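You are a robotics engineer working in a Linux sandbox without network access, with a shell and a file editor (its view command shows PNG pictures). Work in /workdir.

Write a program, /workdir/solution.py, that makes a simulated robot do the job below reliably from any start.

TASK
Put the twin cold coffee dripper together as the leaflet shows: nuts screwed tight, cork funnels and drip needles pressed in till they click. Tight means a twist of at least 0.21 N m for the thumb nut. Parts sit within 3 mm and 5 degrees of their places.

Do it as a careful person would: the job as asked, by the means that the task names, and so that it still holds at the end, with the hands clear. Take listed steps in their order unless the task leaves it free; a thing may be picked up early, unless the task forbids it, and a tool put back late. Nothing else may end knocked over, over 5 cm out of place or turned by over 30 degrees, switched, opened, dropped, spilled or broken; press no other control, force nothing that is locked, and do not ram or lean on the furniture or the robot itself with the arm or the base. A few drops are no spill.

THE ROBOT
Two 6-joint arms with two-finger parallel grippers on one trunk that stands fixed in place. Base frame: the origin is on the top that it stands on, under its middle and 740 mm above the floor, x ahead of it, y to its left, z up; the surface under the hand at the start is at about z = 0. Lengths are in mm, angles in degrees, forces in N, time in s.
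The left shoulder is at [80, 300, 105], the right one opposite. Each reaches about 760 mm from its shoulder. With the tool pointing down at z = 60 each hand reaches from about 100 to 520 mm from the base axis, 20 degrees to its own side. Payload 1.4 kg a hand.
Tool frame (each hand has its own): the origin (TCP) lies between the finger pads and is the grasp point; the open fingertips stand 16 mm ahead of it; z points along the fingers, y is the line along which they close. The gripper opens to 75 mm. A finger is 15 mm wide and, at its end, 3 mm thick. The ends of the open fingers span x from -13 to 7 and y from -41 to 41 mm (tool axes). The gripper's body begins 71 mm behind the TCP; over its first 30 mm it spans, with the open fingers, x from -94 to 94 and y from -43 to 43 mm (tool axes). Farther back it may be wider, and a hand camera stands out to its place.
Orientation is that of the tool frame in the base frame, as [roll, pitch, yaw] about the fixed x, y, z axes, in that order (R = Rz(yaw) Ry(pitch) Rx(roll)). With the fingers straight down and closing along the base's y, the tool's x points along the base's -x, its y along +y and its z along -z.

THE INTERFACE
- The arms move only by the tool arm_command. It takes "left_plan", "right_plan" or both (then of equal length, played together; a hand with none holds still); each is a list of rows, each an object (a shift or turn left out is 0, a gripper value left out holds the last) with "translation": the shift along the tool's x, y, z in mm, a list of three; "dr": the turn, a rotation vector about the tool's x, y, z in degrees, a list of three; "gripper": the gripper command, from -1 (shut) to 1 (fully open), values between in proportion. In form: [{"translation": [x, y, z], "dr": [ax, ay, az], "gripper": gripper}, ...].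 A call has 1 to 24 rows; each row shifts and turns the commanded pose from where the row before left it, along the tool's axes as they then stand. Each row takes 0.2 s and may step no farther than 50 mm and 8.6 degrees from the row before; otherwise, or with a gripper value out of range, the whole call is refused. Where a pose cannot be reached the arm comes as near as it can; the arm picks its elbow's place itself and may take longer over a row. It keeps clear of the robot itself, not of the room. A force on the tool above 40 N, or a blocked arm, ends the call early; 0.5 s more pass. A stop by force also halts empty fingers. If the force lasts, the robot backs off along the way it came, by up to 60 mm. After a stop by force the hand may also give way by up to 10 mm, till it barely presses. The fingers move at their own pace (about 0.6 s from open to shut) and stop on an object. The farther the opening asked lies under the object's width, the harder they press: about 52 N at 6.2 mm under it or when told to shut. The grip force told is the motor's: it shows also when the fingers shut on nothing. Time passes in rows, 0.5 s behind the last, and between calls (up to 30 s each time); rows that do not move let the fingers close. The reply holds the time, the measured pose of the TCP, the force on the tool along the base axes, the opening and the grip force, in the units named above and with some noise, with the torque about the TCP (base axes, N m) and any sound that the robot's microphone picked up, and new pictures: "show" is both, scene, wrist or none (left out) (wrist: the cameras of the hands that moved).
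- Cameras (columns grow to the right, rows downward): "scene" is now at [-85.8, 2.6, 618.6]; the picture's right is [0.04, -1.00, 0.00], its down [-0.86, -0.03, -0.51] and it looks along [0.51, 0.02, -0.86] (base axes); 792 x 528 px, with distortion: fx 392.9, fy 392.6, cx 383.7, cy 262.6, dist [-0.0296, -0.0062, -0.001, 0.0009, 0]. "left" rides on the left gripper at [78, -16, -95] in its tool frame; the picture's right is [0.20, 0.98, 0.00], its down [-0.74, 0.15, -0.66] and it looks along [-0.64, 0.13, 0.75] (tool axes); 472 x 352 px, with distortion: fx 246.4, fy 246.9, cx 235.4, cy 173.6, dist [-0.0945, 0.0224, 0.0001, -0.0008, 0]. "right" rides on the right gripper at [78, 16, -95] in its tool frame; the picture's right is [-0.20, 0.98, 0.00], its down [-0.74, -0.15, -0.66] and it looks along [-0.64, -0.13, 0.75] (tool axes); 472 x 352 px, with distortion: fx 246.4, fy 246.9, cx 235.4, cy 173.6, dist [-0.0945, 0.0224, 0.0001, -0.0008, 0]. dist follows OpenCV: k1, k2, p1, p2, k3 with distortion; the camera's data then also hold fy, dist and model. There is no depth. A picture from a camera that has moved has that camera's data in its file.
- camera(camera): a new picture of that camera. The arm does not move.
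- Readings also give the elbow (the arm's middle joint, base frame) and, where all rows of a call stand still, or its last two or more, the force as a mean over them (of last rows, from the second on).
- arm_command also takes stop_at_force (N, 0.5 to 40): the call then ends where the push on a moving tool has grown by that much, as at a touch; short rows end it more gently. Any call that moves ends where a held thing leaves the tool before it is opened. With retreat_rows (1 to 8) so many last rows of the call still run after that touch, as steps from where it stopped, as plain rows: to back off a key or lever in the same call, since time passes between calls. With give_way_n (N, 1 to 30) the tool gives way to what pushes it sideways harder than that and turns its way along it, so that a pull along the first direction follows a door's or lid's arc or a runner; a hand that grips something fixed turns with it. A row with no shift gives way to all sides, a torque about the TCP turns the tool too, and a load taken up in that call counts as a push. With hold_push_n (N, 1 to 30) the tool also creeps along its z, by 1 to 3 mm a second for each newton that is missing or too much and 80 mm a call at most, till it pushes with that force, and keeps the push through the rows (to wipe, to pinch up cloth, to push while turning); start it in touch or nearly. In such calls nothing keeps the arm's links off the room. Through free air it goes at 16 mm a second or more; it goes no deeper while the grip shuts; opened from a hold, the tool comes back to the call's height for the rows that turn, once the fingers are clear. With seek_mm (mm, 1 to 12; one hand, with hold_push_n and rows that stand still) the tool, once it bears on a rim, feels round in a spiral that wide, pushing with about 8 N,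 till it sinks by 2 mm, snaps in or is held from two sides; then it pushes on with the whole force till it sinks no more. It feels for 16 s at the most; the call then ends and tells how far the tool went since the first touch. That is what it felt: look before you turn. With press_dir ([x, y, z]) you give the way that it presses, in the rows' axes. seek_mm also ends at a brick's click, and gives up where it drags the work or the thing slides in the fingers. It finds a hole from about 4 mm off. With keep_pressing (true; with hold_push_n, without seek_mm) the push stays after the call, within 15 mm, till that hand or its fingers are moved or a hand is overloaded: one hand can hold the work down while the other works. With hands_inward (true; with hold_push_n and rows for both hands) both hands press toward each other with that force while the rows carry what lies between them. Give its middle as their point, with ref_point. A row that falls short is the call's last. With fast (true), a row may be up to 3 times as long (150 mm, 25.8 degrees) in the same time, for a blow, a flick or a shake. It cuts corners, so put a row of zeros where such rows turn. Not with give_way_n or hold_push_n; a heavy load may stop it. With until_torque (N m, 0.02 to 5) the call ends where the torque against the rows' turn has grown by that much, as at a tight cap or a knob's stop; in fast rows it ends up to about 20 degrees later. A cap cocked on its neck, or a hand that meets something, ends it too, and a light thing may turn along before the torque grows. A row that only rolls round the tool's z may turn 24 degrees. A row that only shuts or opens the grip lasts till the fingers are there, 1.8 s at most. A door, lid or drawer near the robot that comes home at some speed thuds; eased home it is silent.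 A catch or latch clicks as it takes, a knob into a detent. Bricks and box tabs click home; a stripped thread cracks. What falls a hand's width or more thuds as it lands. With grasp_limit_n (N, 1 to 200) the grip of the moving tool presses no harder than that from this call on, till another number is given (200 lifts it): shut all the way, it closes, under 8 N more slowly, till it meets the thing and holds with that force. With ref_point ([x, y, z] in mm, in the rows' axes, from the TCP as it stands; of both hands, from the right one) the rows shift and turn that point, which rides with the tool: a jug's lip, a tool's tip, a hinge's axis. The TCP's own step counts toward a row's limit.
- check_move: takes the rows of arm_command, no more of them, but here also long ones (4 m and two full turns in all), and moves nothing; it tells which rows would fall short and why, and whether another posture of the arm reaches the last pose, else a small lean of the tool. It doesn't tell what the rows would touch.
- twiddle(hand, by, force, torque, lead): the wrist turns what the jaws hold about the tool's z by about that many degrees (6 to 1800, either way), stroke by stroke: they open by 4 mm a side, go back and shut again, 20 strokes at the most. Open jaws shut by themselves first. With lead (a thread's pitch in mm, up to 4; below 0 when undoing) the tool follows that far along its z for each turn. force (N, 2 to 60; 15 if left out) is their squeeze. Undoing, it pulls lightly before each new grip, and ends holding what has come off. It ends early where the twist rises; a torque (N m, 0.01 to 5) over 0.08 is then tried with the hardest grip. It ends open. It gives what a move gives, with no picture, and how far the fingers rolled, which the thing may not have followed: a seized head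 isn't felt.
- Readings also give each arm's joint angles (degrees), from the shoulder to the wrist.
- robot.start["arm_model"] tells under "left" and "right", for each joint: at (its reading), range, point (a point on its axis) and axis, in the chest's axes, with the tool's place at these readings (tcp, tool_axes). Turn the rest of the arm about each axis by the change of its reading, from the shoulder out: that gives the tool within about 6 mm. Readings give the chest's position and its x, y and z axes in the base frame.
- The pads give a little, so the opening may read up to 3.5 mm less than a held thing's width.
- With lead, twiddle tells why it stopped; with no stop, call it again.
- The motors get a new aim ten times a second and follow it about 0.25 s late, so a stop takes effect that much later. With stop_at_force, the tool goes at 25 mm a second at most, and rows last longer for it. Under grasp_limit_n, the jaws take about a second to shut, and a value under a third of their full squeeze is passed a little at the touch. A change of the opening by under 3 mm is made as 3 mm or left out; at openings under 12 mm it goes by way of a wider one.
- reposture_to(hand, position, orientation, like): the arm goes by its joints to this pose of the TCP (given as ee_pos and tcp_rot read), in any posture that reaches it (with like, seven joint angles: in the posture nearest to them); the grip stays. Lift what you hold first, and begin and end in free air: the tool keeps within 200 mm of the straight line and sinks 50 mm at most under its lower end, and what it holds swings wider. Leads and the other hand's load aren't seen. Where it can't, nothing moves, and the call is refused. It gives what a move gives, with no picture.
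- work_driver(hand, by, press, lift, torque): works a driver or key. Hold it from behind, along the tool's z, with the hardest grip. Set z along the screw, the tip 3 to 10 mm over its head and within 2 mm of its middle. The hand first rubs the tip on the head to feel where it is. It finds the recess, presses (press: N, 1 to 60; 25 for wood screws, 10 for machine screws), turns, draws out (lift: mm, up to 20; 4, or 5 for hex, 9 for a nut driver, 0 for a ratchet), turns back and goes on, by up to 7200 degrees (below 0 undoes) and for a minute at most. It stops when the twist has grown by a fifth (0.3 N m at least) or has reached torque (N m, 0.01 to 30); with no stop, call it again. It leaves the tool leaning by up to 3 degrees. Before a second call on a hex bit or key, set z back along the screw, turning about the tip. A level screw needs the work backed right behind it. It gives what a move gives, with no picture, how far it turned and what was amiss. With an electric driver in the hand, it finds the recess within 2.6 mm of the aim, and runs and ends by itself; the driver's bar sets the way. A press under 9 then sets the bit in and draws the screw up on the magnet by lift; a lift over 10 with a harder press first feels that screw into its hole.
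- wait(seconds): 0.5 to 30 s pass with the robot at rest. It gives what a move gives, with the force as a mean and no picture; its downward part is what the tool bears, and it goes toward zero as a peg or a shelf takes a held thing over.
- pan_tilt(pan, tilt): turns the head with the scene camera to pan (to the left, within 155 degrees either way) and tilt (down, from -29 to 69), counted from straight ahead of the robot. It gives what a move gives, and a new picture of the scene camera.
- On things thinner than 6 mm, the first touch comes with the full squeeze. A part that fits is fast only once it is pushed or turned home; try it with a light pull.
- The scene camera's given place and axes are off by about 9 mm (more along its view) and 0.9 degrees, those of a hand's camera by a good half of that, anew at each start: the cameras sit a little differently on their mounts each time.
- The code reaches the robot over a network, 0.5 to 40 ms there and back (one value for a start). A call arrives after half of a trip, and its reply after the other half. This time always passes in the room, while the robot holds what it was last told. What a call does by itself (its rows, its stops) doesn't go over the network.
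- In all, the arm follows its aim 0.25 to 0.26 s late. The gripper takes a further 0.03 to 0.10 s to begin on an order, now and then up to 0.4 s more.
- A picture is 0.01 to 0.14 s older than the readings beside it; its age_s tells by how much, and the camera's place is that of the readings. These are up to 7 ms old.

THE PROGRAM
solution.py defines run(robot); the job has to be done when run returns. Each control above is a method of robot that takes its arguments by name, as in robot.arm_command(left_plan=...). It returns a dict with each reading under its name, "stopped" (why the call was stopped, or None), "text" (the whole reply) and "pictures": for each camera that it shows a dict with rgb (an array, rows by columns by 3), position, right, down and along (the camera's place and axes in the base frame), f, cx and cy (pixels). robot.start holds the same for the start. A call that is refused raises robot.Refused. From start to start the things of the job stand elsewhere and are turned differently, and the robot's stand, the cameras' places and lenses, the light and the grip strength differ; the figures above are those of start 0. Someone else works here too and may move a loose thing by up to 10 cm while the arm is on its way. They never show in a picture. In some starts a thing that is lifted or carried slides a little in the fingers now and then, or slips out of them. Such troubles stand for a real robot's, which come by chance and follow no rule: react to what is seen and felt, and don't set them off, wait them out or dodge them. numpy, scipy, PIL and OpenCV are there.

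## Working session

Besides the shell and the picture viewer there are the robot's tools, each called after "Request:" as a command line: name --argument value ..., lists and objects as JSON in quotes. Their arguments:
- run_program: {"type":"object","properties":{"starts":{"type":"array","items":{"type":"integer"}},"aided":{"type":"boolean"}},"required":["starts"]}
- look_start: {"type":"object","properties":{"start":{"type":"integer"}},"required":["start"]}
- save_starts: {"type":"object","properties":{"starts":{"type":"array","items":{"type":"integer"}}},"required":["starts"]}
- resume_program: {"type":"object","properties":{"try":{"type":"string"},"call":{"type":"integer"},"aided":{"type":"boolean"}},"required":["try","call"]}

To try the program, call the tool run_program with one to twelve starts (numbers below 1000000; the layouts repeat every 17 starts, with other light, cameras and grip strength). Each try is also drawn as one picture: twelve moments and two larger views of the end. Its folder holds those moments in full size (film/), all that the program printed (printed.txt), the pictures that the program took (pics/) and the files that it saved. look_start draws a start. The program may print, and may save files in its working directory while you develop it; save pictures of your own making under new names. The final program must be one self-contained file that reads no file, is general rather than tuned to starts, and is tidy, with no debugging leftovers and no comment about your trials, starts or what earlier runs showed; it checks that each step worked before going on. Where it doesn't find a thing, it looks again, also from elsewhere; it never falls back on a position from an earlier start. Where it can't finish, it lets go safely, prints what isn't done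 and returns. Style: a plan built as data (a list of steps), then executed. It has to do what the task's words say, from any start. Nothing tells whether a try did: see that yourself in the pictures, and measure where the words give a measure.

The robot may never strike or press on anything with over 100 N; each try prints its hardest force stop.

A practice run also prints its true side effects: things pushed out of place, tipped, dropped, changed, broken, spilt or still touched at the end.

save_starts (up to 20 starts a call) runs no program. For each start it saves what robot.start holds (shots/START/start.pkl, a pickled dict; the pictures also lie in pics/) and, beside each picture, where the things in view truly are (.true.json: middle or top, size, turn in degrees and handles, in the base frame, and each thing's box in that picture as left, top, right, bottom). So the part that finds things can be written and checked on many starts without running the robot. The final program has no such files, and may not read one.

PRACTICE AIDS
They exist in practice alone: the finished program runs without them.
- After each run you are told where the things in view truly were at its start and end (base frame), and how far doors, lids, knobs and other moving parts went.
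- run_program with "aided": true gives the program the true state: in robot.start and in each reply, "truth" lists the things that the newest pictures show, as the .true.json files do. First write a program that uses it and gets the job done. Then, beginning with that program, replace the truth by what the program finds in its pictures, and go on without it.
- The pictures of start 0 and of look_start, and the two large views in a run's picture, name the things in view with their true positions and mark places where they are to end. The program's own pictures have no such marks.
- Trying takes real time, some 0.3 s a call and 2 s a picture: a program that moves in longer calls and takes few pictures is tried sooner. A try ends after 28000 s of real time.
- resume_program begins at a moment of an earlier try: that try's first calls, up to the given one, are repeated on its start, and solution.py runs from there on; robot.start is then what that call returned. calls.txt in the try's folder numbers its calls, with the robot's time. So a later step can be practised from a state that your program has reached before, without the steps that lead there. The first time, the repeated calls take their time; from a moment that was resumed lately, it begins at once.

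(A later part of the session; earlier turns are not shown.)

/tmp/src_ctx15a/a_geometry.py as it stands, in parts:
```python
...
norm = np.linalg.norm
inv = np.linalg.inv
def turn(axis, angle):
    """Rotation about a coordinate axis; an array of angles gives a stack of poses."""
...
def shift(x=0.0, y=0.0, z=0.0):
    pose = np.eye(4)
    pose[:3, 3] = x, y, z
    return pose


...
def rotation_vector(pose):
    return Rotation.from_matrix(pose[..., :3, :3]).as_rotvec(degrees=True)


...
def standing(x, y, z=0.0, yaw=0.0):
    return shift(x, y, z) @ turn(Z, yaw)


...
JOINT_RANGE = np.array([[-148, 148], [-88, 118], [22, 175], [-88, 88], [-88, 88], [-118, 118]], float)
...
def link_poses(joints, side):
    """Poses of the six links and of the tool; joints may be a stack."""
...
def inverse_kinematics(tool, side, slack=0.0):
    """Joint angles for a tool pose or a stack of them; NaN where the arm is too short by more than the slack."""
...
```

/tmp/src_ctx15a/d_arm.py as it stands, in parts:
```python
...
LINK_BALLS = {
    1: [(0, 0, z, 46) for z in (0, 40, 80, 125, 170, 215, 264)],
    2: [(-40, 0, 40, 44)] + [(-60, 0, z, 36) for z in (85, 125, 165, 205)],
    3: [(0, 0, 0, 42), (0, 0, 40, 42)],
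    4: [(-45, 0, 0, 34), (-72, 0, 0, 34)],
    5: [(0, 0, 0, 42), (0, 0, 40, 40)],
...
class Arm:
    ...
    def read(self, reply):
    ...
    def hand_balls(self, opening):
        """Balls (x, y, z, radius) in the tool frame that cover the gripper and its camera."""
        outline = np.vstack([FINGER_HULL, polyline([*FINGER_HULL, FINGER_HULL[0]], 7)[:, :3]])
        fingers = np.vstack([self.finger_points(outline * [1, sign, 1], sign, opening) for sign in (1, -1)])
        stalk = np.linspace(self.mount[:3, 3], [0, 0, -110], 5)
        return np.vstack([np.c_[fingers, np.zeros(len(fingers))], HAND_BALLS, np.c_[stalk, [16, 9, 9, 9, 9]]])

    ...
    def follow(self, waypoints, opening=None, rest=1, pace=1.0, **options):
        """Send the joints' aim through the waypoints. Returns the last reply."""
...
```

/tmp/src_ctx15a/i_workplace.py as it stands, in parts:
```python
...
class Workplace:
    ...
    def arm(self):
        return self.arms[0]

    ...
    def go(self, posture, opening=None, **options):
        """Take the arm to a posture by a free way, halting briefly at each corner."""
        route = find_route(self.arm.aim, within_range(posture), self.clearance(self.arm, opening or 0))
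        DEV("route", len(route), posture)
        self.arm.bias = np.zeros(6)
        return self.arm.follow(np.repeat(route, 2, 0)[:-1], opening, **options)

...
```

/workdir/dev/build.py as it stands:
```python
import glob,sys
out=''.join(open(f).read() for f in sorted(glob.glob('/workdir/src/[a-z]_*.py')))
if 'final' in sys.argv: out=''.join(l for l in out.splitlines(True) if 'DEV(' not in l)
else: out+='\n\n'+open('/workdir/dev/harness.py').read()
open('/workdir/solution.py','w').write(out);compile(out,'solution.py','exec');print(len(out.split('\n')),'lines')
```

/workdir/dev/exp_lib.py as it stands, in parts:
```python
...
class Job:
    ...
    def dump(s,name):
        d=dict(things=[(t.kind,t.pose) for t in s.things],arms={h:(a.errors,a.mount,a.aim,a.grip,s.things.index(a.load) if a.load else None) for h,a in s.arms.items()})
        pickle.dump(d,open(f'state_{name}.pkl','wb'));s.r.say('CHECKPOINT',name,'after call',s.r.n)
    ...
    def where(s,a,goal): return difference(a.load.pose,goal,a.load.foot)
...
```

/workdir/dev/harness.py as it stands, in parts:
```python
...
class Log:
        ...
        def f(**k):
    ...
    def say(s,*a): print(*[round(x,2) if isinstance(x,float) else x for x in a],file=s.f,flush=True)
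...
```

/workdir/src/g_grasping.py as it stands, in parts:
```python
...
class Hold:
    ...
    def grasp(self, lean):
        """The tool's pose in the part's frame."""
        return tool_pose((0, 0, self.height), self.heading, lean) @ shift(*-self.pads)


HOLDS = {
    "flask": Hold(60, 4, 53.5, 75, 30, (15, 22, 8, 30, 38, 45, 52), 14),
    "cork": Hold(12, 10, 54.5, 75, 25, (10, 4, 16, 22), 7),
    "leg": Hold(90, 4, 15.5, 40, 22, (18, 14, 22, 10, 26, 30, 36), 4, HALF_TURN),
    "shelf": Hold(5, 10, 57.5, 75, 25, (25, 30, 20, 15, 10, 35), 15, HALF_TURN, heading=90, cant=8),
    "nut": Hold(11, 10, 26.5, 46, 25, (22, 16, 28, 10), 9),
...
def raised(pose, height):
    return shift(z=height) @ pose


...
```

View /tmp/g.png

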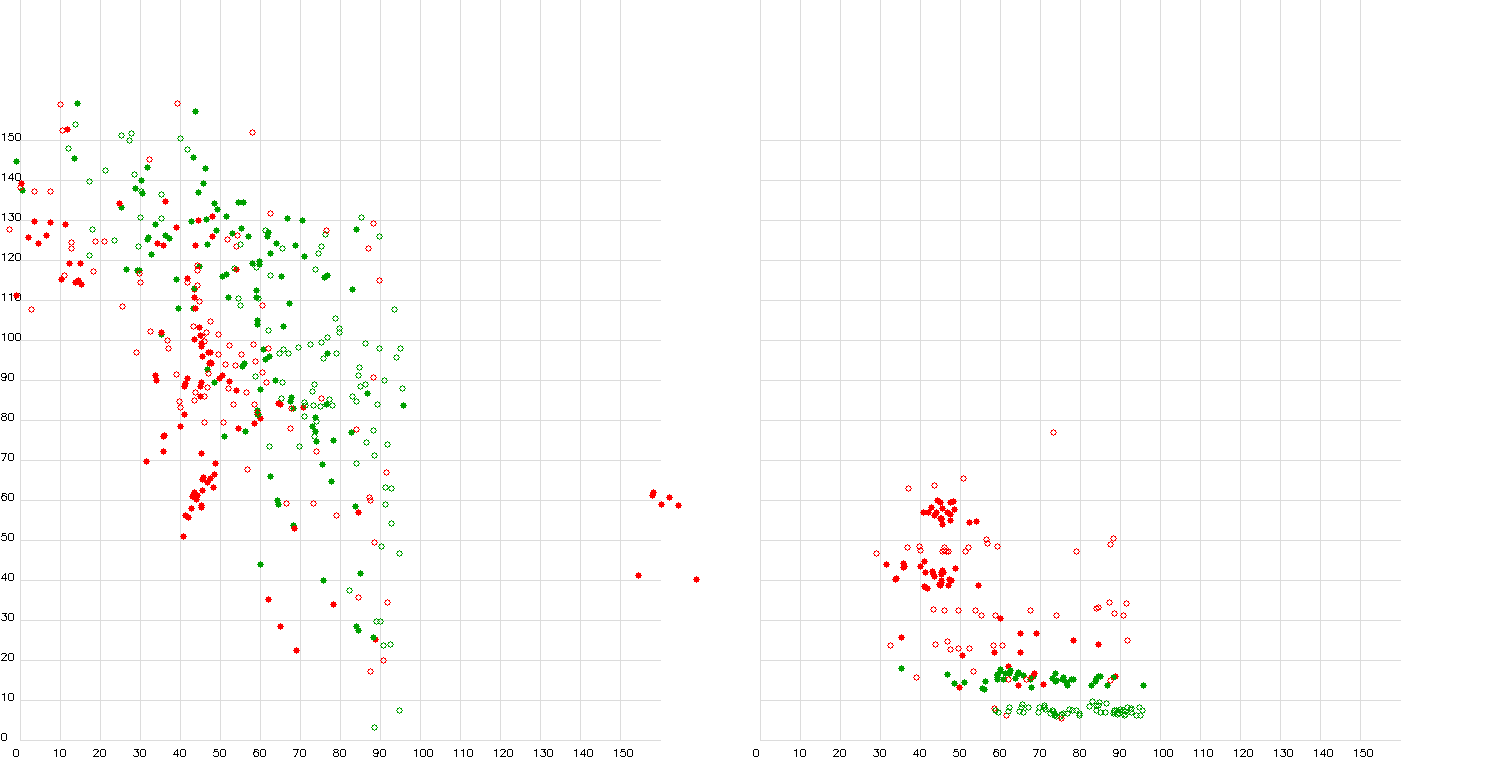

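```bash
cd /workdir; cat > dev/guard_fit.py <<'E'
exec(open('/workdir/dev/guard_data.py').read().split("if __name__")[0])
from scipy.optimize import minimize
rem=np.array([(N[i:]==N[i]).sum() for i in range(len(N))])
probe_bad=np.array([BAD[N==n].any() for n in N])
keep=np.where(probe_bad,rem<=2,(rem==1)|(rem==4)|(rem==3))
J,OP,BAD,SH,N=J[keep],OP[keep],BAD[keep],SH[keep],N[keep]
LK=link_poses(J,-1);T=LK[-1]
def cyl(P,cx,cy,r,h):
    a=np.hypot(P[...,0]-cx,P[...,1]-cy)-r;b=P[...,2]-h
    return np.hypot(np.maximum(a,0),np.maximum(b,0))+np.minimum(np.maximum(a,b),0)
def box(P,cx,hx,hy,h):
    q=np.stack([abs(P[...,0]-cx)-hx,abs(abs(P[...,1])-300)-hy,P[...,2]-h],-1)
    return norm(np.maximum(q,0),axis=-1)+np.minimum(q.max(-1),0)
def pts(Q,T=T): return np.einsum('nij,nkj->nki',T[:,:3,:3],Q)+T[:,None,:3,3]
def hand(mode):
    ops=OP if mode=='cmd' else np.full(len(OP),float(mode));hb={o:arm.hand_balls(o) for o in set(ops)}
    H=np.array([hb[o] for o in ops]);R=H[0,:,3];grp=np.where(R==0,np.where(H[0,:,2]>-15,0,1),np.where(R==21,2,np.where(R==16,3,4)))
    return pts(H[...,:3]),R,grp
def upper(P):
    along,off=LK[1][:,None,:3,2],P-LK[1][:,None,:3,3];return norm(off-along*np.clip((off*along).sum(-1,keepdims=True),0,264),axis=-1)
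def loss(g,s=2.): return np.sum(np.log1p(np.exp(np.clip(np.where(BAD,g,-g)/s,-30,30))).clip(0,4))
if __name__=='__main__':
  for mode in ('cmd',62,75,30):
    P,R,grp=hand(mode);U=upper(P)
    limb=np.concatenate([pts(np.tile(np.array(b,float)[None,:,:3],(len(J),1,1)),LK[k]) for k,b in LINK_BALLS.items() if k>1],1);LR=np.concatenate([np.array(b,float)[:,3] for k,b in LINK_BALLS.items() if k>1])
    def terms(p):
        r=R+np.r_[0,p[:4]][grp]
        return [(box(P,60,*p[4:7])-r).min(1),(np.minimum(cyl(P,p[14],300,*p[7:9]),cyl(P,p[14],-300,*p[7:9]))-r).min(1),(cyl(P,p[9],0,p[10],700)-r).min(1),(U-r).min(1)-p[11],(cyl(limb,p[9],0,p[10],700)-LR).min(1)-p[12],(np.minimum(cyl(limb,p[14],300,*p[7:9]),cyl(limb,p[14],-300,*p[7:9]))-LR).min(1)-p[13]]
    p0=np.array([0,0,0,0,46,115,55,56,110,-20,60,58,0,0,66.]);f=lambda p:loss(np.min(terms(p),0))+0.002*((p-p0)**2).sum()
    r=minimize(f,p0,method='Powell',options=dict(maxiter=4,xtol=.3,ftol=.01));t=np.array(terms(r.x));g=t.min(0)
    print(mode,round(f(p0)),round(r.fun),r.x,'miss',(BAD&(g>0)).sum(),'false',(~BAD&(g<0)).sum(),'of',BAD.sum(),flush=True)
    print('   missed by term',[np.sort(g[BAD&(g>1)&(t.argmin(0)==k)]).round() for k in range(6)]);print('   false',[np.sort(g[~BAD&(g<-1)&(t.argmin(0)==k)]).round() for k in range(6)])
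E
export OMP_NUM_THREADS=1 OPENBLAS_NUM_THREADS=1; time python3 dev/guard_fit.py
```

```text
cmd 1592 603 [-16.5 -16.4 -12.1  -6.8  43.9 109.6  54.8  59.6 105.  -31.6  54.9  59.2   3.    0.   69.7] miss 140 false 60 of 279
   missed by term [array([ 1.,  1.,  1.,  1.,  2.,  2.,  2.,  2.,  2.,  2.,  2.,  2.,  3.,  3.,  3.,  3.,  3.,  3.,  3.,  3.,  3.,  4.,  4.,  4.,  4.,  4.,  4.,  4.,  5.,  5.,  5.,  5.,  6.,  6.,  6.,  6.,  7.,  7.,
        7.,  8.,  8.,  9.,  9., 10., 10., 10., 10., 10., 13., 14., 15., 16., 18., 19., 21.]), array([ 1.,  1.,  2.,  2.,  4., 15.]), array([13., 14., 14., 15., 15., 18., 19., 19., 21., 21., 21., 24., 24., 24., 26., 26., 33., 35.]), array([ 1.,  2.,  2.,  2.,  2.,  2.,  2.,  3.,  3.,  4.,  4.,  4.,  4.,  5.,  5.,  6.,  6.,  9., 10., 10., 10., 11., 11., 12., 12., 13., 14.]), array([ 2.,  2.,  2.,  2.,  5.,  5.,  7., 10., 12., 14., 14., 16., 17., 17., 17., 19., 21., 22., 22., 26., 28., 28., 29., 30., 33., 34., 36.]), array([], dtype=float64)]
   false [array([-12., -11., -11., -11., -10., -10.,  -8.,  -7.,  -7.,  -7.,  -6.,  -6.,  -6.,  -5.,  -4.,  -4.,  -3.,  -3.,  -3.,  -3.,  -3.,  -3.,  -2.,  -2.,  -2.,  -2.,  -2.,  -2.,  -2.,  -1.,  -1.,  -1.,
        -1.,  -1.,  -1.]), array([-2.]), array([-2.]), array([-7., -5., -4., -4., -2., -2.]), array([-11.,  -5.,  -4.]), array([], dtype=float64)]
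62 1561 547 [-12.5 -11.7 -12.1  -6.8  37.8 113.5  56.8  49.4 109.9 -31.4  54.7  59.1   2.5   0.   60.5] miss 135 false 61 of 279
   missed by term [array([ 1.,  1.,  1.,  1.,  1.,  1.,  2.,  2.,  2.,  2.,  2.,  2.,  2.,  2.,  3.,  3.,  3.,  3.,  3.,  3.,  3.,  3.,  3.,  3.,  4.,  4.,  4.,  4.,  4.,  4.,  4.,  4.,  4.,  5.,  5.,  5.,  5.,  5.,
        5.,  6.,  6.,  6.,  7.,  7.,  8.,  8.,  8.,  9.,  9., 10., 10., 10., 12., 12., 13., 15., 15., 15., 15., 16.]), array([], dtype=float64), array([ 1., 11., 11., 12., 13., 14., 14., 16., 17., 17., 17., 18., 18., 19., 19., 19., 20., 21., 22., 23., 24., 25., 27., 28., 28., 29., 29., 30., 30., 30.]), array([ 1.,  1.,  1.,  1.,  2.,  2.,  2.,  2.,  2.,  2.,  3.,  3.,  3.,  3.,  3.,  3.,  3.,  4.,  4.,  4.,  4.,  6., 10.]), array([ 2.,  3.,  3.,  3.,  5., 11., 12., 15., 17., 18., 21., 28., 28.]), array([], dtype=float64)]
   false [array([-7., -6., -6., -6., -5., -4., -4., -4., -4., -4., -4., -4., -4., -4., -4., -4., -4., -4., -4., -3., -3., -2., -2., -2., -2., -2., -1., -1., -1., -1., -1., -1., -1., -1., -1.]), array([], dtype=float64), array([], dtype=float64), array([-9., -7., -7., -2., -2., -1.]), array([-10.,  -4.,  -3.]), array([], dtype=float64)]
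75 1962 587 [-16.4 -15.8 -11.5  -6.3  34.4 110.5  54.9  46.7 110.  -33.1  53.9  58.8   4.1   0.   60.6] miss 141 false 71 of 279
   missed by term [array([ 1.,  1.,  1.,  1.,  2.,  2.,  2.,  3.,  3.,  3.,  3.,  3.,  3.,  3.,  3.,  3.,  3.,  3.,  4.,  4.,  4.,  4.,  4.,  4.,  4.,  4.,  5.,  5.,  5.,  5.,  5.,  5.,  5.,  5.,  5.,  5.,  6.,  6.,
        6.,  6.,  6.,  8.,  8.,  8., 10., 10., 10., 11., 11., 12., 14., 14., 16., 16., 17., 17., 18., 18., 18.]), array([], dtype=float64), array([11., 12., 13., 16., 16., 16., 16., 16., 17., 17., 17., 17., 19., 19., 20., 21., 21., 23., 23., 23., 26., 27., 27., 28., 28., 28., 28., 30.]), array([ 1.,  1.,  1.,  2.,  2.,  2.,  2.,  3.,  3.,  3.,  3.,  3.,  3.,  3.,  3.,  4.,  4.,  4.,  4.,  4.,  5.,  5.,  7.,  8.,  8., 10., 11.]), array([ 3.,  3.,  4.,  4.,  6., 12., 12., 13., 16., 18., 18., 22., 24., 29., 29.]), array([], dtype=float64)]
   false [array([-7., -7., -6., -6., -6., -5., -5., -5., -5., -4., -4., -4., -4., -4., -4., -4., -4., -4., -3., -3., -3., -2., -2., -2., -2., -2., -2., -2., -2., -2., -2., -2., -2., -2., -2., -2., -1., -1.,
       -1., -1., -1., -1., -1.]), array([], dtype=float64), array([], dtype=float64), array([-13., -12.,  -7.,  -3.,  -3.,  -3.,  -2.,  -2.]), array([-9., -4., -4.]), array([], dtype=float64)]
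30 1266 676 [ -0.3 -68.6 -10.3  -6.5  47.4 113.3  57.1  51.4 109.8 -33.5  56.1  56.4   3.   -0.   63.1] miss 164 false 79 of 279
   missed by term [array([ 1.,  1.,  1.,  1.,  1.,  1.,  1.,  1.,  1.,  1.,  1.,  2.,  2.,  2.,  2.,  2.,  2.,  2.,  2.,  2.,  2.,  2.,  3.,  3.,  3.,  3.,  3.,  3.,  3.,  4.,  4.,  4.,  4.,  4.,  4.,  5.,  5.,  5.,
        5.,  5.,  6.,  6.,  6.,  7.,  7.,  7.,  7.,  8.,  8., 10., 10., 10., 11., 11., 11., 12., 13., 13., 13., 14., 14., 15., 15., 15., 15., 16., 18., 18., 18.]), array([], dtype=float64), array([10., 13., 13., 15., 16., 17., 17., 18., 22., 23., 24., 25., 27., 27., 29., 31., 31., 33., 33., 34., 34., 35., 35., 35., 39.]), array([ 1.,  1.,  2.,  2.,  2.,  2.,  2.,  3.,  3.,  3.,  4.,  4.,  4.,  4.,  4.,  5.,  5.,  5.,  5.,  5.,  6.,  6.,  7.,  7.,  9., 11.]), array([ 2.,  2.,  3.,  3.,  3.,  5.,  5.,  5., 11., 12., 12., 14., 15., 17., 17., 18., 20., 21., 23., 27., 28., 28.]), array([], dtype=float64)]
   false [array([-11., -10., -10., -10., -10., -10.,  -9.,  -9.,  -9.,  -9.,  -8.,  -8.,  -8.,  -7.,  -7.,  -7.,  -7.,  -7.,  -7.,  -5.,  -5.,  -5.,  -5.,  -5.,  -5.,  -5.,  -3.,  -3.,  -3.,  -3.,  -2.,  -2.,
        -2.,  -2.,  -2.,  -2.,  -2.,  -1.,  -1.,  -1.,  -1.]), array([], dtype=float64), array([-1., -1., -1.]), array([-7., -6., -5., -5., -4., -4., -3., -3., -3., -2., -2., -2.]), array([-10.,  -5.,  -5.]), array([], dtype=float64)]
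real	1m4.616s
user	1m4.400s
sys	0m0.147s
```

```bash
cd /workdir; cat > dev/exp_guard2.py <<'E'
import pickle
out=[]
arm=job.arm;arm.shunned=[]
def rows_for(arm,aims):
    poses=link_poses(np.array([arm.aim,*aims]),arm.side)[-1]
    steps=inv(poses[:-1])@poses[1:]
    return [{"translation":s[:3,3].tolist(),"dr":r.tolist()} for s,r in zip(steps,rotation_vector(steps))]
def probe(way,tag):
    via=list(np.linspace(arm.aim,way[-1],9)[1:-1])
    try: text=LOG.r.check_move(right_plan=rows_for(arm,via+list(way[::-1])))['text']
    except LOG.Refused as e: text='REFUSED '+str(e)
    out.append((arm.name,tag,way,arm.opening,len(via),text))
def sweep(places):
    hold=HOLDS['nut']
    for (x,y) in places:
        for lean in (-30,-20,-10,0,10,20,30,40,50):
            for t in range(-180,180,15):
                tool=standing(x,y)@turn(Z,t)@hold.grasp(lean)
                tools=[raised(tool,h) for h in (0,12,25)]
                tools+=[tools[-1]@shift(z=-b) for b in (25,50)]
                way=inverse_kinematics(np.array(tools),-1)
                if np.isnan(way).any() or np.minimum(way-JOINT_RANGE[:,0],JOINT_RANGE[:,1]-way).min()<1: continue
                probe(way,(x,y,lean,t))
own=[(146,-268),(134,-271),(126,-252),(130,-340)];other=[(146,268),(134,271),(126,252)]
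for opening in (46,33):
    arm.follow([arm.aim],opening=opening,rest=4);sweep(other);LOG.say(len(out))
job.go(np.r_[0,-10,90,70,0,0])
for opening in (46,33):
    arm.follow([arm.aim],opening=opening,rest=4);sweep(own);LOG.say(len(out))
pickle.dump(out,open('guard.pkl','wb'))
E
echo "{'resume':'058_start65/state_241.pkl','exp':'exp_guard2.py'}" > dev/conf.txt; python3 dev/build.py
```

```text
2604 lines
```

Request:
resume_program --try "058_start65" --call 241 --aided false

```text
start 65: the program ran to its end; ended at 578 s after 805 calls; force stops 0; side effects: none; picture: runs/061_start65/film.png
truly, at the start (base frame, mm): dripper shelf middle [245.0, 270.0, 17.0], turned -90.0 degrees; dripper leg middle [490.0, 320.0, 76.0], turned -90.0 degrees; coffee flask middle [321.0, 595.0, 36.0], turned 24.0 degrees; grounds cup middle [472.0, 596.0, 34.0], turned 162.0 degrees; mesh filter middle [253.0, 502.0, 30.0], turned 87.0 degrees; water tank middle [588.0, 541.0, 48.0], turned 108.0 degrees; tank lid middle [409.0, 469.0, 8.0], turned 70.0 degrees; dripper leg middle [490.0, 220.0, 76.0], turned -90.0 degrees; coffee flask middle [364.0, 56.0, 36.0], turned 1.0 degrees; grounds cup middle [343.0, -46.0, 34.0], turned -60.0 degrees; mesh filter middle [489.0, 141.0, 30.0], turned -91.0 degrees; water tank middle [451.0, 63.0, 48.0], turned -82.0 degrees; tank lid middle [149.0, -10.0, 8.0], turned 108.0 degrees; cork funnel middle [75.0, 496.0, 8.0], turned -133.0 degrees; thumb nut middle [308.0, 456.0, 8.0], turned 174.0 degrees; drip needle middle [230.0, 83.0, 52.0], turned 90.0 degrees
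truly, at the end (base frame, mm): dripper shelf middle [370.0, 270.0, 131.0], turned -89.0 degrees; dripper leg middle [370.0, 385.0, 80.0], turned -91.0 degrees; coffee flask middle [370.0, 221.0, 55.0], turned -46.0 degrees; grounds cup middle [472.0, 596.0, 34.0], turned 162.0 degrees; mesh filter middle [253.0, 502.0, 30.0], turned 87.0 degrees; water tank middle [588.0, 541.0, 48.0], turned 108.0 degrees; tank lid middle [409.0, 469.0, 8.0], turned 70.0 degrees; dripper leg middle [370.0, 155.0, 80.0], turned -90.0 degrees; coffee flask middle [371.0, 319.0, 55.0], turned 22.0 degrees; grounds cup middle [343.0, -46.0, 34.0], turned -60.0 degrees; mesh filter middle [489.0, 141.0, 30.0], turned -91.0 degrees; water tank middle [451.0, 63.0, 48.0], turned -82.0 degrees; tank lid middle [149.0, -10.0, 8.0], turned 108.0 degrees; cork funnel middle [371.0, 319.0, 92.0], turned 137.0 degrees; thumb nut middle [370.0, 385.0, 144.0], turned 152.0 degrees; drip needle middle [230.0, 83.0, 52.0], turned 90.0 degrees
```

```bash
cd /workdir; ls; ls dev; wc -l src/*; cat dev/conf.txt; ls runs | tail -15
```

```text
dev
pics
runs
shots
solution.py
src
start0
ba.py
ba1.py
ba2.py
ba3.py
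ba4.py
ba5.py
body.pkl
build.py
cal0.pkl
cal0b.pkl
cal0c.pkl
cl1.py
cl2.py
cl3.py
cl4.py
cl5.py
cl6.py
conf.txt
data.py
e1.py
e10.py
e2.py
e3.py
e4.py
e5.py
e6.py
e7.py
e8.py
e9.py
ed.py
exp_block.py
exp_guard.py
exp_guard2.py
exp_invert.py
exp_lib.py
final.py
fing.py
flip.pkl
flip_data.py
flip_eval.py
glass.pkl
glass_c0.pkl
glass_c1.pkl
glass_data.py
glass_eval.py
glass_f.pkl
glass_feat.py
guard_data.py
guard_fit.py
harness.py
headcal.pkl
hints0.pkl
hints1.pkl
hints10.pkl
hints11.pkl
hints12.pkl
hints13.pkl
hints14.pkl
hints15.pkl
hints16.pkl
hints2.pkl
hints3.pkl
hints4.pkl
hints5.pkl
hints6.pkl
hints7.pkl
hints8.pkl
hints9.pkl
ih.py
ih2.py
ih3.py
ih4.py
ih5.py
ik.py
inhand.pkl
inhand_data.py
kin.py
last.sh
lib.py
mont.py
overview_poses.pkl
pecks.py
plot.py
probe_base.py
probe_lib.py
rel.py
selfhit.pkl
show.sh
sim_erect.py
sim_fall.py
sim_plan.py
sim_plan2.py
sim_room.py
st.py
stack.py
stack2.py
sum.py
surv0.pkl
surv1.pkl
surv10.pkl
surv11.pkl
surv12.pkl
surv13.pkl
surv14.pkl
surv15.pkl
surv16.pkl
surv2.pkl
surv3.pkl
surv4.pkl
surv5.pkl
surv6.pkl
surv7.pkl
surv8.pkl
surv9.pkl
t1.py
t2.py
t3.py
t4.py
t5.py
t6.py
t7.py
take_data.py
take_eval.py
take_lib.py
takes.pkl
verify.pkl
verify_data.py
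verify_eval.py
vis.py
x1.py
x2.py
   138 src/a_geometry.py
   180 src/b_shapes.py
   268 src/c_vision.py
   410 src/d_arm.py
   211 src/e_finding.py
   285 src/f_survey.py
   165 src/g_grasping.py
   103 src/h_plan.py
   187 src/i_workplace.py
   549 src/j_job.py
    13 src/z_main.py
  2509 total
{'resume':'058_start65/state_241.pkl','exp':'exp_guard2.py'}
058_start64
058_start65
058_start66
059_start65
060_start67
060_start68
060_start69
060_start70
060_start71
060_start72
060_start73
060_start74
060_start75
060_start76
061_start65
```

```bash
cd /workdir; cat dev/exp_guard2.py; cat src/g*
```

```text
import pickle
out=[]
arm=job.arm;arm.shunned=[]
def rows_for(arm,aims):
    poses=link_poses(np.array([arm.aim,*aims]),arm.side)[-1]
    steps=inv(poses[:-1])@poses[1:]
    return [{"translation":s[:3,3].tolist(),"dr":r.tolist()} for s,r in zip(steps,rotation_vector(steps))]
def probe(way,tag):
    via=list(np.linspace(arm.aim,way[-1],9)[1:-1])
    try: text=LOG.r.check_move(right_plan=rows_for(arm,via+list(way[::-1])))['text']
    except LOG.Refused as e: text='REFUSED '+str(e)
    out.append((arm.name,tag,way,arm.opening,len(via),text))
def sweep(places):
    hold=HOLDS['nut']
    for (x,y) in places:
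        for lean in (-30,-20,-10,0,10,20,30,40,50):
            for t in range(-180,180,15):
                tool=standing(x,y)@turn(Z,t)@hold.grasp(lean)
                tools=[raised(tool,h) for h in (0,12,25)]
                tools+=[tools[-1]@shift(z=-b) for b in (25,50)]
                way=inverse_kinematics(np.array(tools),-1)
                if np.isnan(way).any() or np.minimum(way-JOINT_RANGE[:,0],JOINT_RANGE[:,1]-way).min()<1: continue
                probe(way,(x,y,lean,t))
own=[(146,-268),(134,-271),(126,-252),(130,-340)];other=[(146,268),(134,271),(126,252)]
for opening in (46,33):
    arm.follow([arm.aim],opening=opening,rest=4);sweep(other);LOG.say(len(out))
job.go(np.r_[0,-10,90,70,0,0])
for opening in (46,33):
    arm.follow([arm.aim],opening=opening,rest=4);sweep(own);LOG.say(len(out))
pickle.dump(out,open('guard.pkl','wb'))


# ---------------------------------------------------------------------------
# Choosing the arm, and the way it holds a part
# ---------------------------------------------------------------------------
ANY_TURN = tuple(range(-180, 180, 10))
HALF_TURN = (0, 180)


@dataclass(frozen=True)
class Hold:
    """How the fingers take a kind of part."""
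    height: float  # of the pads on the part
    depth: float  # of that place beyond the TCP
    width: float
    opening: float  # before and after the grip
    lift: float  # how far the part comes straight up from where it lay
    leans: tuple  # of the fingers against the part's axis, the best first
    proof: float = np.inf  # how much of a picture has to speak for it before the part counts as slid
    turns: tuple = ANY_TURN  # about its axis, that leave the part the same
    heading: float = 0.0
    cant: float = 0.0  # by how much the part may hang askew above its place
    aside: float = -1.5  # of the pads' place along the tool's x

    @property
    def pads(self):
        return np.array([self.aside, 0.0, self.depth])

    def grasp(self, lean):
        """The tool's pose in the part's frame."""
        return tool_pose((0, 0, self.height), self.heading, lean) @ shift(*-self.pads)


HOLDS = {
    "flask": Hold(60, 4, 53.5, 75, 30, (15, 22, 8, 30, 38, 45, 52), 14),
    "cork": Hold(12, 10, 54.5, 75, 25, (10, 4, 16, 22), 7),
    "leg": Hold(90, 4, 15.5, 40, 22, (18, 14, 22, 10, 26, 30, 36), 4, HALF_TURN),
    "shelf": Hold(5, 10, 57.5, 75, 25, (25, 30, 20, 15, 10, 35), 15, HALF_TURN, heading=90, cant=8),
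    "nut": Hold(11, 10, 26.5, 46, 25, (22, 16, 28, 10), 9),
    "cup": Hold(56, 4, 53.5, 75, 30, (28, 22, 35, 16, 42, 50), 8),
    "filter": Hold(54, 9, 11, 34, 25, (35, 28, 42, 22, 50, 56), 5),
    "tank": Hold(62, 4, 55.5, 75, 25, (35, 42, 28, 50, 56), 22),
    "needle": Hold(81, 9, 11, 34, 30, (50, 46, 54, 58, 62, 66), 7),
    "lid": Hold(13, 10, 54.5, 75, 25, (42, 39, 45, 36), 8),
    "lying leg": Hold(75, 11, 55, 75, 22, (), turns=HALF_TURN, heading=90),
    "inverted flask": Hold(14, 4, 53.5, 75, 30, ()),
    "inverted cork": Hold(9, 12, 54.5, 75, 25, ()),
    "inverted nut": Hold(8, 12, 26.5, 46, 25, ()),
    "inverted cup": Hold(28, 4, 53.5, 75, 30, ()),
    "inverted tank": Hold(30, 4, 55.5, 75, 25, ()),
    "inverted lid": Hold(9, 12, 54.5, 75, 25, ()),
    "cork's top": Hold(20, 16.5, 26, 26, 18, (10, 4, 16, 22, 28), aside=4.5),  # the fingertips stand on it
}


def hold_for(kind, pose):
    stance = "" if tilt_of(pose) < 30 else "lying " if tilt_of(pose) < 150 else "inverted "
    return HOLDS.get(stance + kind, HOLDS[kind])


def staging_leans(source, target):
    """Leans for moving a part to a handier place, which share out between both ends by how much it is tilted there."""
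    middle = round((tilt_of(source) + tilt_of(target)) / 2)
    flatter = np.array([10, 0, 5, 15, 20, -5, -10, 30, 38, 46, 54]) * (1 if middle < 110 else -1)
    return tuple(dict.fromkeys(sign * lean for lean in middle + flatter for sign in (1, -1)))


def raised(pose, height):
    return shift(z=height) @ pose


@dataclass(frozen=True, eq=False)
class Berth:
    """A pose at which a part is taken or left, and what surrounds it there."""
    kind: str
    hold: Hold
    pose: np.ndarray
    lift: float  # how far the way up from there is straight
    obstacles: list
    clutter: Clutter
    close: list = ()  # things that the fingers are meant to come close to, the part itself first
    mates: list = None  # things that the part may touch as it is put there; None where it is only taken
    force: float = 0.0  # with which it is pressed home
    choices: dict = field(default_factory=dict, init=False)  # by arm and lean

    def way_up(self, arm, grasps):
        """Postures that lead up from here: straight up by the lift, then back along the fingers to a height for travelling."""
        hold = self.hold
        heights = np.linspace(0, self.lift, int(self.lift / 9) + 2)
        straight = [arm.eased(raised(self.pose @ grasps, height), hold.cant * (height > 0), hold.pads) for height in heights]
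        hanging = max(((hold.height * UP - SHAPES[self.kind].surface) @ self.pose[Z, :3]).max(), 30 * (tilt_of(self.pose) > 45))
        end = np.full(grasps.shape[:-2] + (6,), np.nan)
        for extra in (0, 10, -10, 20, -20, 30):
            high = arm.leaning_out(straight[-1], extra, hold.pads)
            back = np.maximum(TRAVEL_ROOM[LOAD_HEIGHT] + hanging - high[..., 2, 3], 25) / np.maximum(-high[..., 2, 2], 0.5)
            high[..., :3, 3] -= back[..., None] * high[..., :3, 2]
            joints = arm.joints_for(high)
            end = np.where((np.isnan(end[..., 0]) & (arm.margin(joints) > 3))[..., None], joints, end)
        postures = arm.joints_for(np.array(straight))
        return np.stack([*postures, *np.linspace(postures[-1], end, SLANT_STEPS + 1)[1:]], -2)

    def merits(self, arm, grasps):
        """How good each of some grasps, which differ by a turn about the part's axis, is; far below zero where it will not do."""
        ways = self.way_up(arm, grasps)
        pressing = ways[:, 0] + self.force * arm.give(ways[:, 0], self.hold.pads)
        margin = np.minimum(arm.margin(ways).min(1), joint_margin(pressing))
        uneven = np.abs((self.pose @ grasps)[:, Z, Y])  # one finger is lower than the other
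        merits, usable = np.full(len(ways), -999.0), (margin > 2) & (uneven < 0.55)
        if usable.any():
            cargo = None if self.mates is None else apply(inv(grasps[0]), SHAPES[self.kind].surface)
            samples = ways[usable][:, [0, -SLANT_STEPS - 1, -4, -1]]
            clearance = Clearance(arm, self.obstacles, self.clutter, self.hold.opening, cargo, self.close, self.mates or ())
            things, body, room, height, _ = clearance(samples).min(1).T
            gap = np.minimum(things, height + CLOSE_BONUS)
            awkward = np.abs(samples[:, 0, 4:]) @ [0.04, 0.03] + 25 * uneven[usable]
            for posture in arm.shunned:
                awkward += 0.25 * np.maximum(80 - travel(ways[usable], posture).min(1), 0)
            if self.force:
                awkward += 14 * np.maximum(arm.softness(samples[:, 0], self.hold.pads) - 4.5, 0)
            merits[usable] = (np.minimum(margin[usable], 8) + np.minimum(gap, 14) + 0.5 * np.minimum(body - 20, 0) + 0.3 * np.minimum(room, 25)
                              + 0.8 * np.minimum(room, 0) - awkward - 500 * ((gap < 4) | (body < -7) | (room < -50)))
        return merits

    def best(self, arm, grasp):
        """The best way for an arm to turn a grasp about the part's axis: its merit, and the turned grasp."""
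        grasps = turn(Z, np.array(self.hold.turns, float)) @ grasp
        merits = self.merits(arm, grasps)
        return merits.max(), grasps[merits.argmax()]

    def choice(self, arm, lean):
        if (arm, lean) not in self.choices:
            self.choices[arm, lean] = self.best(arm, self.hold.grasp(lean))
        return self.choices[arm, lean]

    def as_source(self):
        return replace(self, hold=hold_for(self.kind, self.pose), mates=None)


@dataclass(frozen=True)
class Carry:
    """One way to take a part so that it can be brought to another berth."""
    merit: float
    source: Berth = None
    target: Berth = None
    arm: Arm = None
    grasp: np.ndarray = None


SLANT_STEPS = 5
FULL_MERIT, NO_MERIT = 29.5, -100.0  # of a berth that leaves nothing to be desired, and of one that will not do
GOOD_MERIT = 10.0  # of a carry that needs no stop on the way


def best_carry(sources, target, arms, staging=False):
    """The best way to bring one of the parts to the target, preferring the first arm; it has no arm where there is none."""
    leans = staging_leans(sources[0].pose, target.pose) if staging else target.hold.leans
    options = sorted(((0.4 if staging else 1.4) * number + 3 * rank, rank, lean) for rank in range(len(arms)) for number, lean in enumerate(leans))
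    best = Carry(NO_MERIT)
    for cost, rank, lean in options:
        for source in sources if 2 * FULL_MERIT - cost > best.merit + 2 else ():
            merit, grasp = source.choice(arms[rank], lean)
            if merit + FULL_MERIT - cost > best.merit + 2:
                merit += target.choice(arms[rank], lean)[0] - cost
                best = max(best, Carry(merit, source, target, arms[rank], grasp), key=lambda carry: carry.merit)
    return best
```

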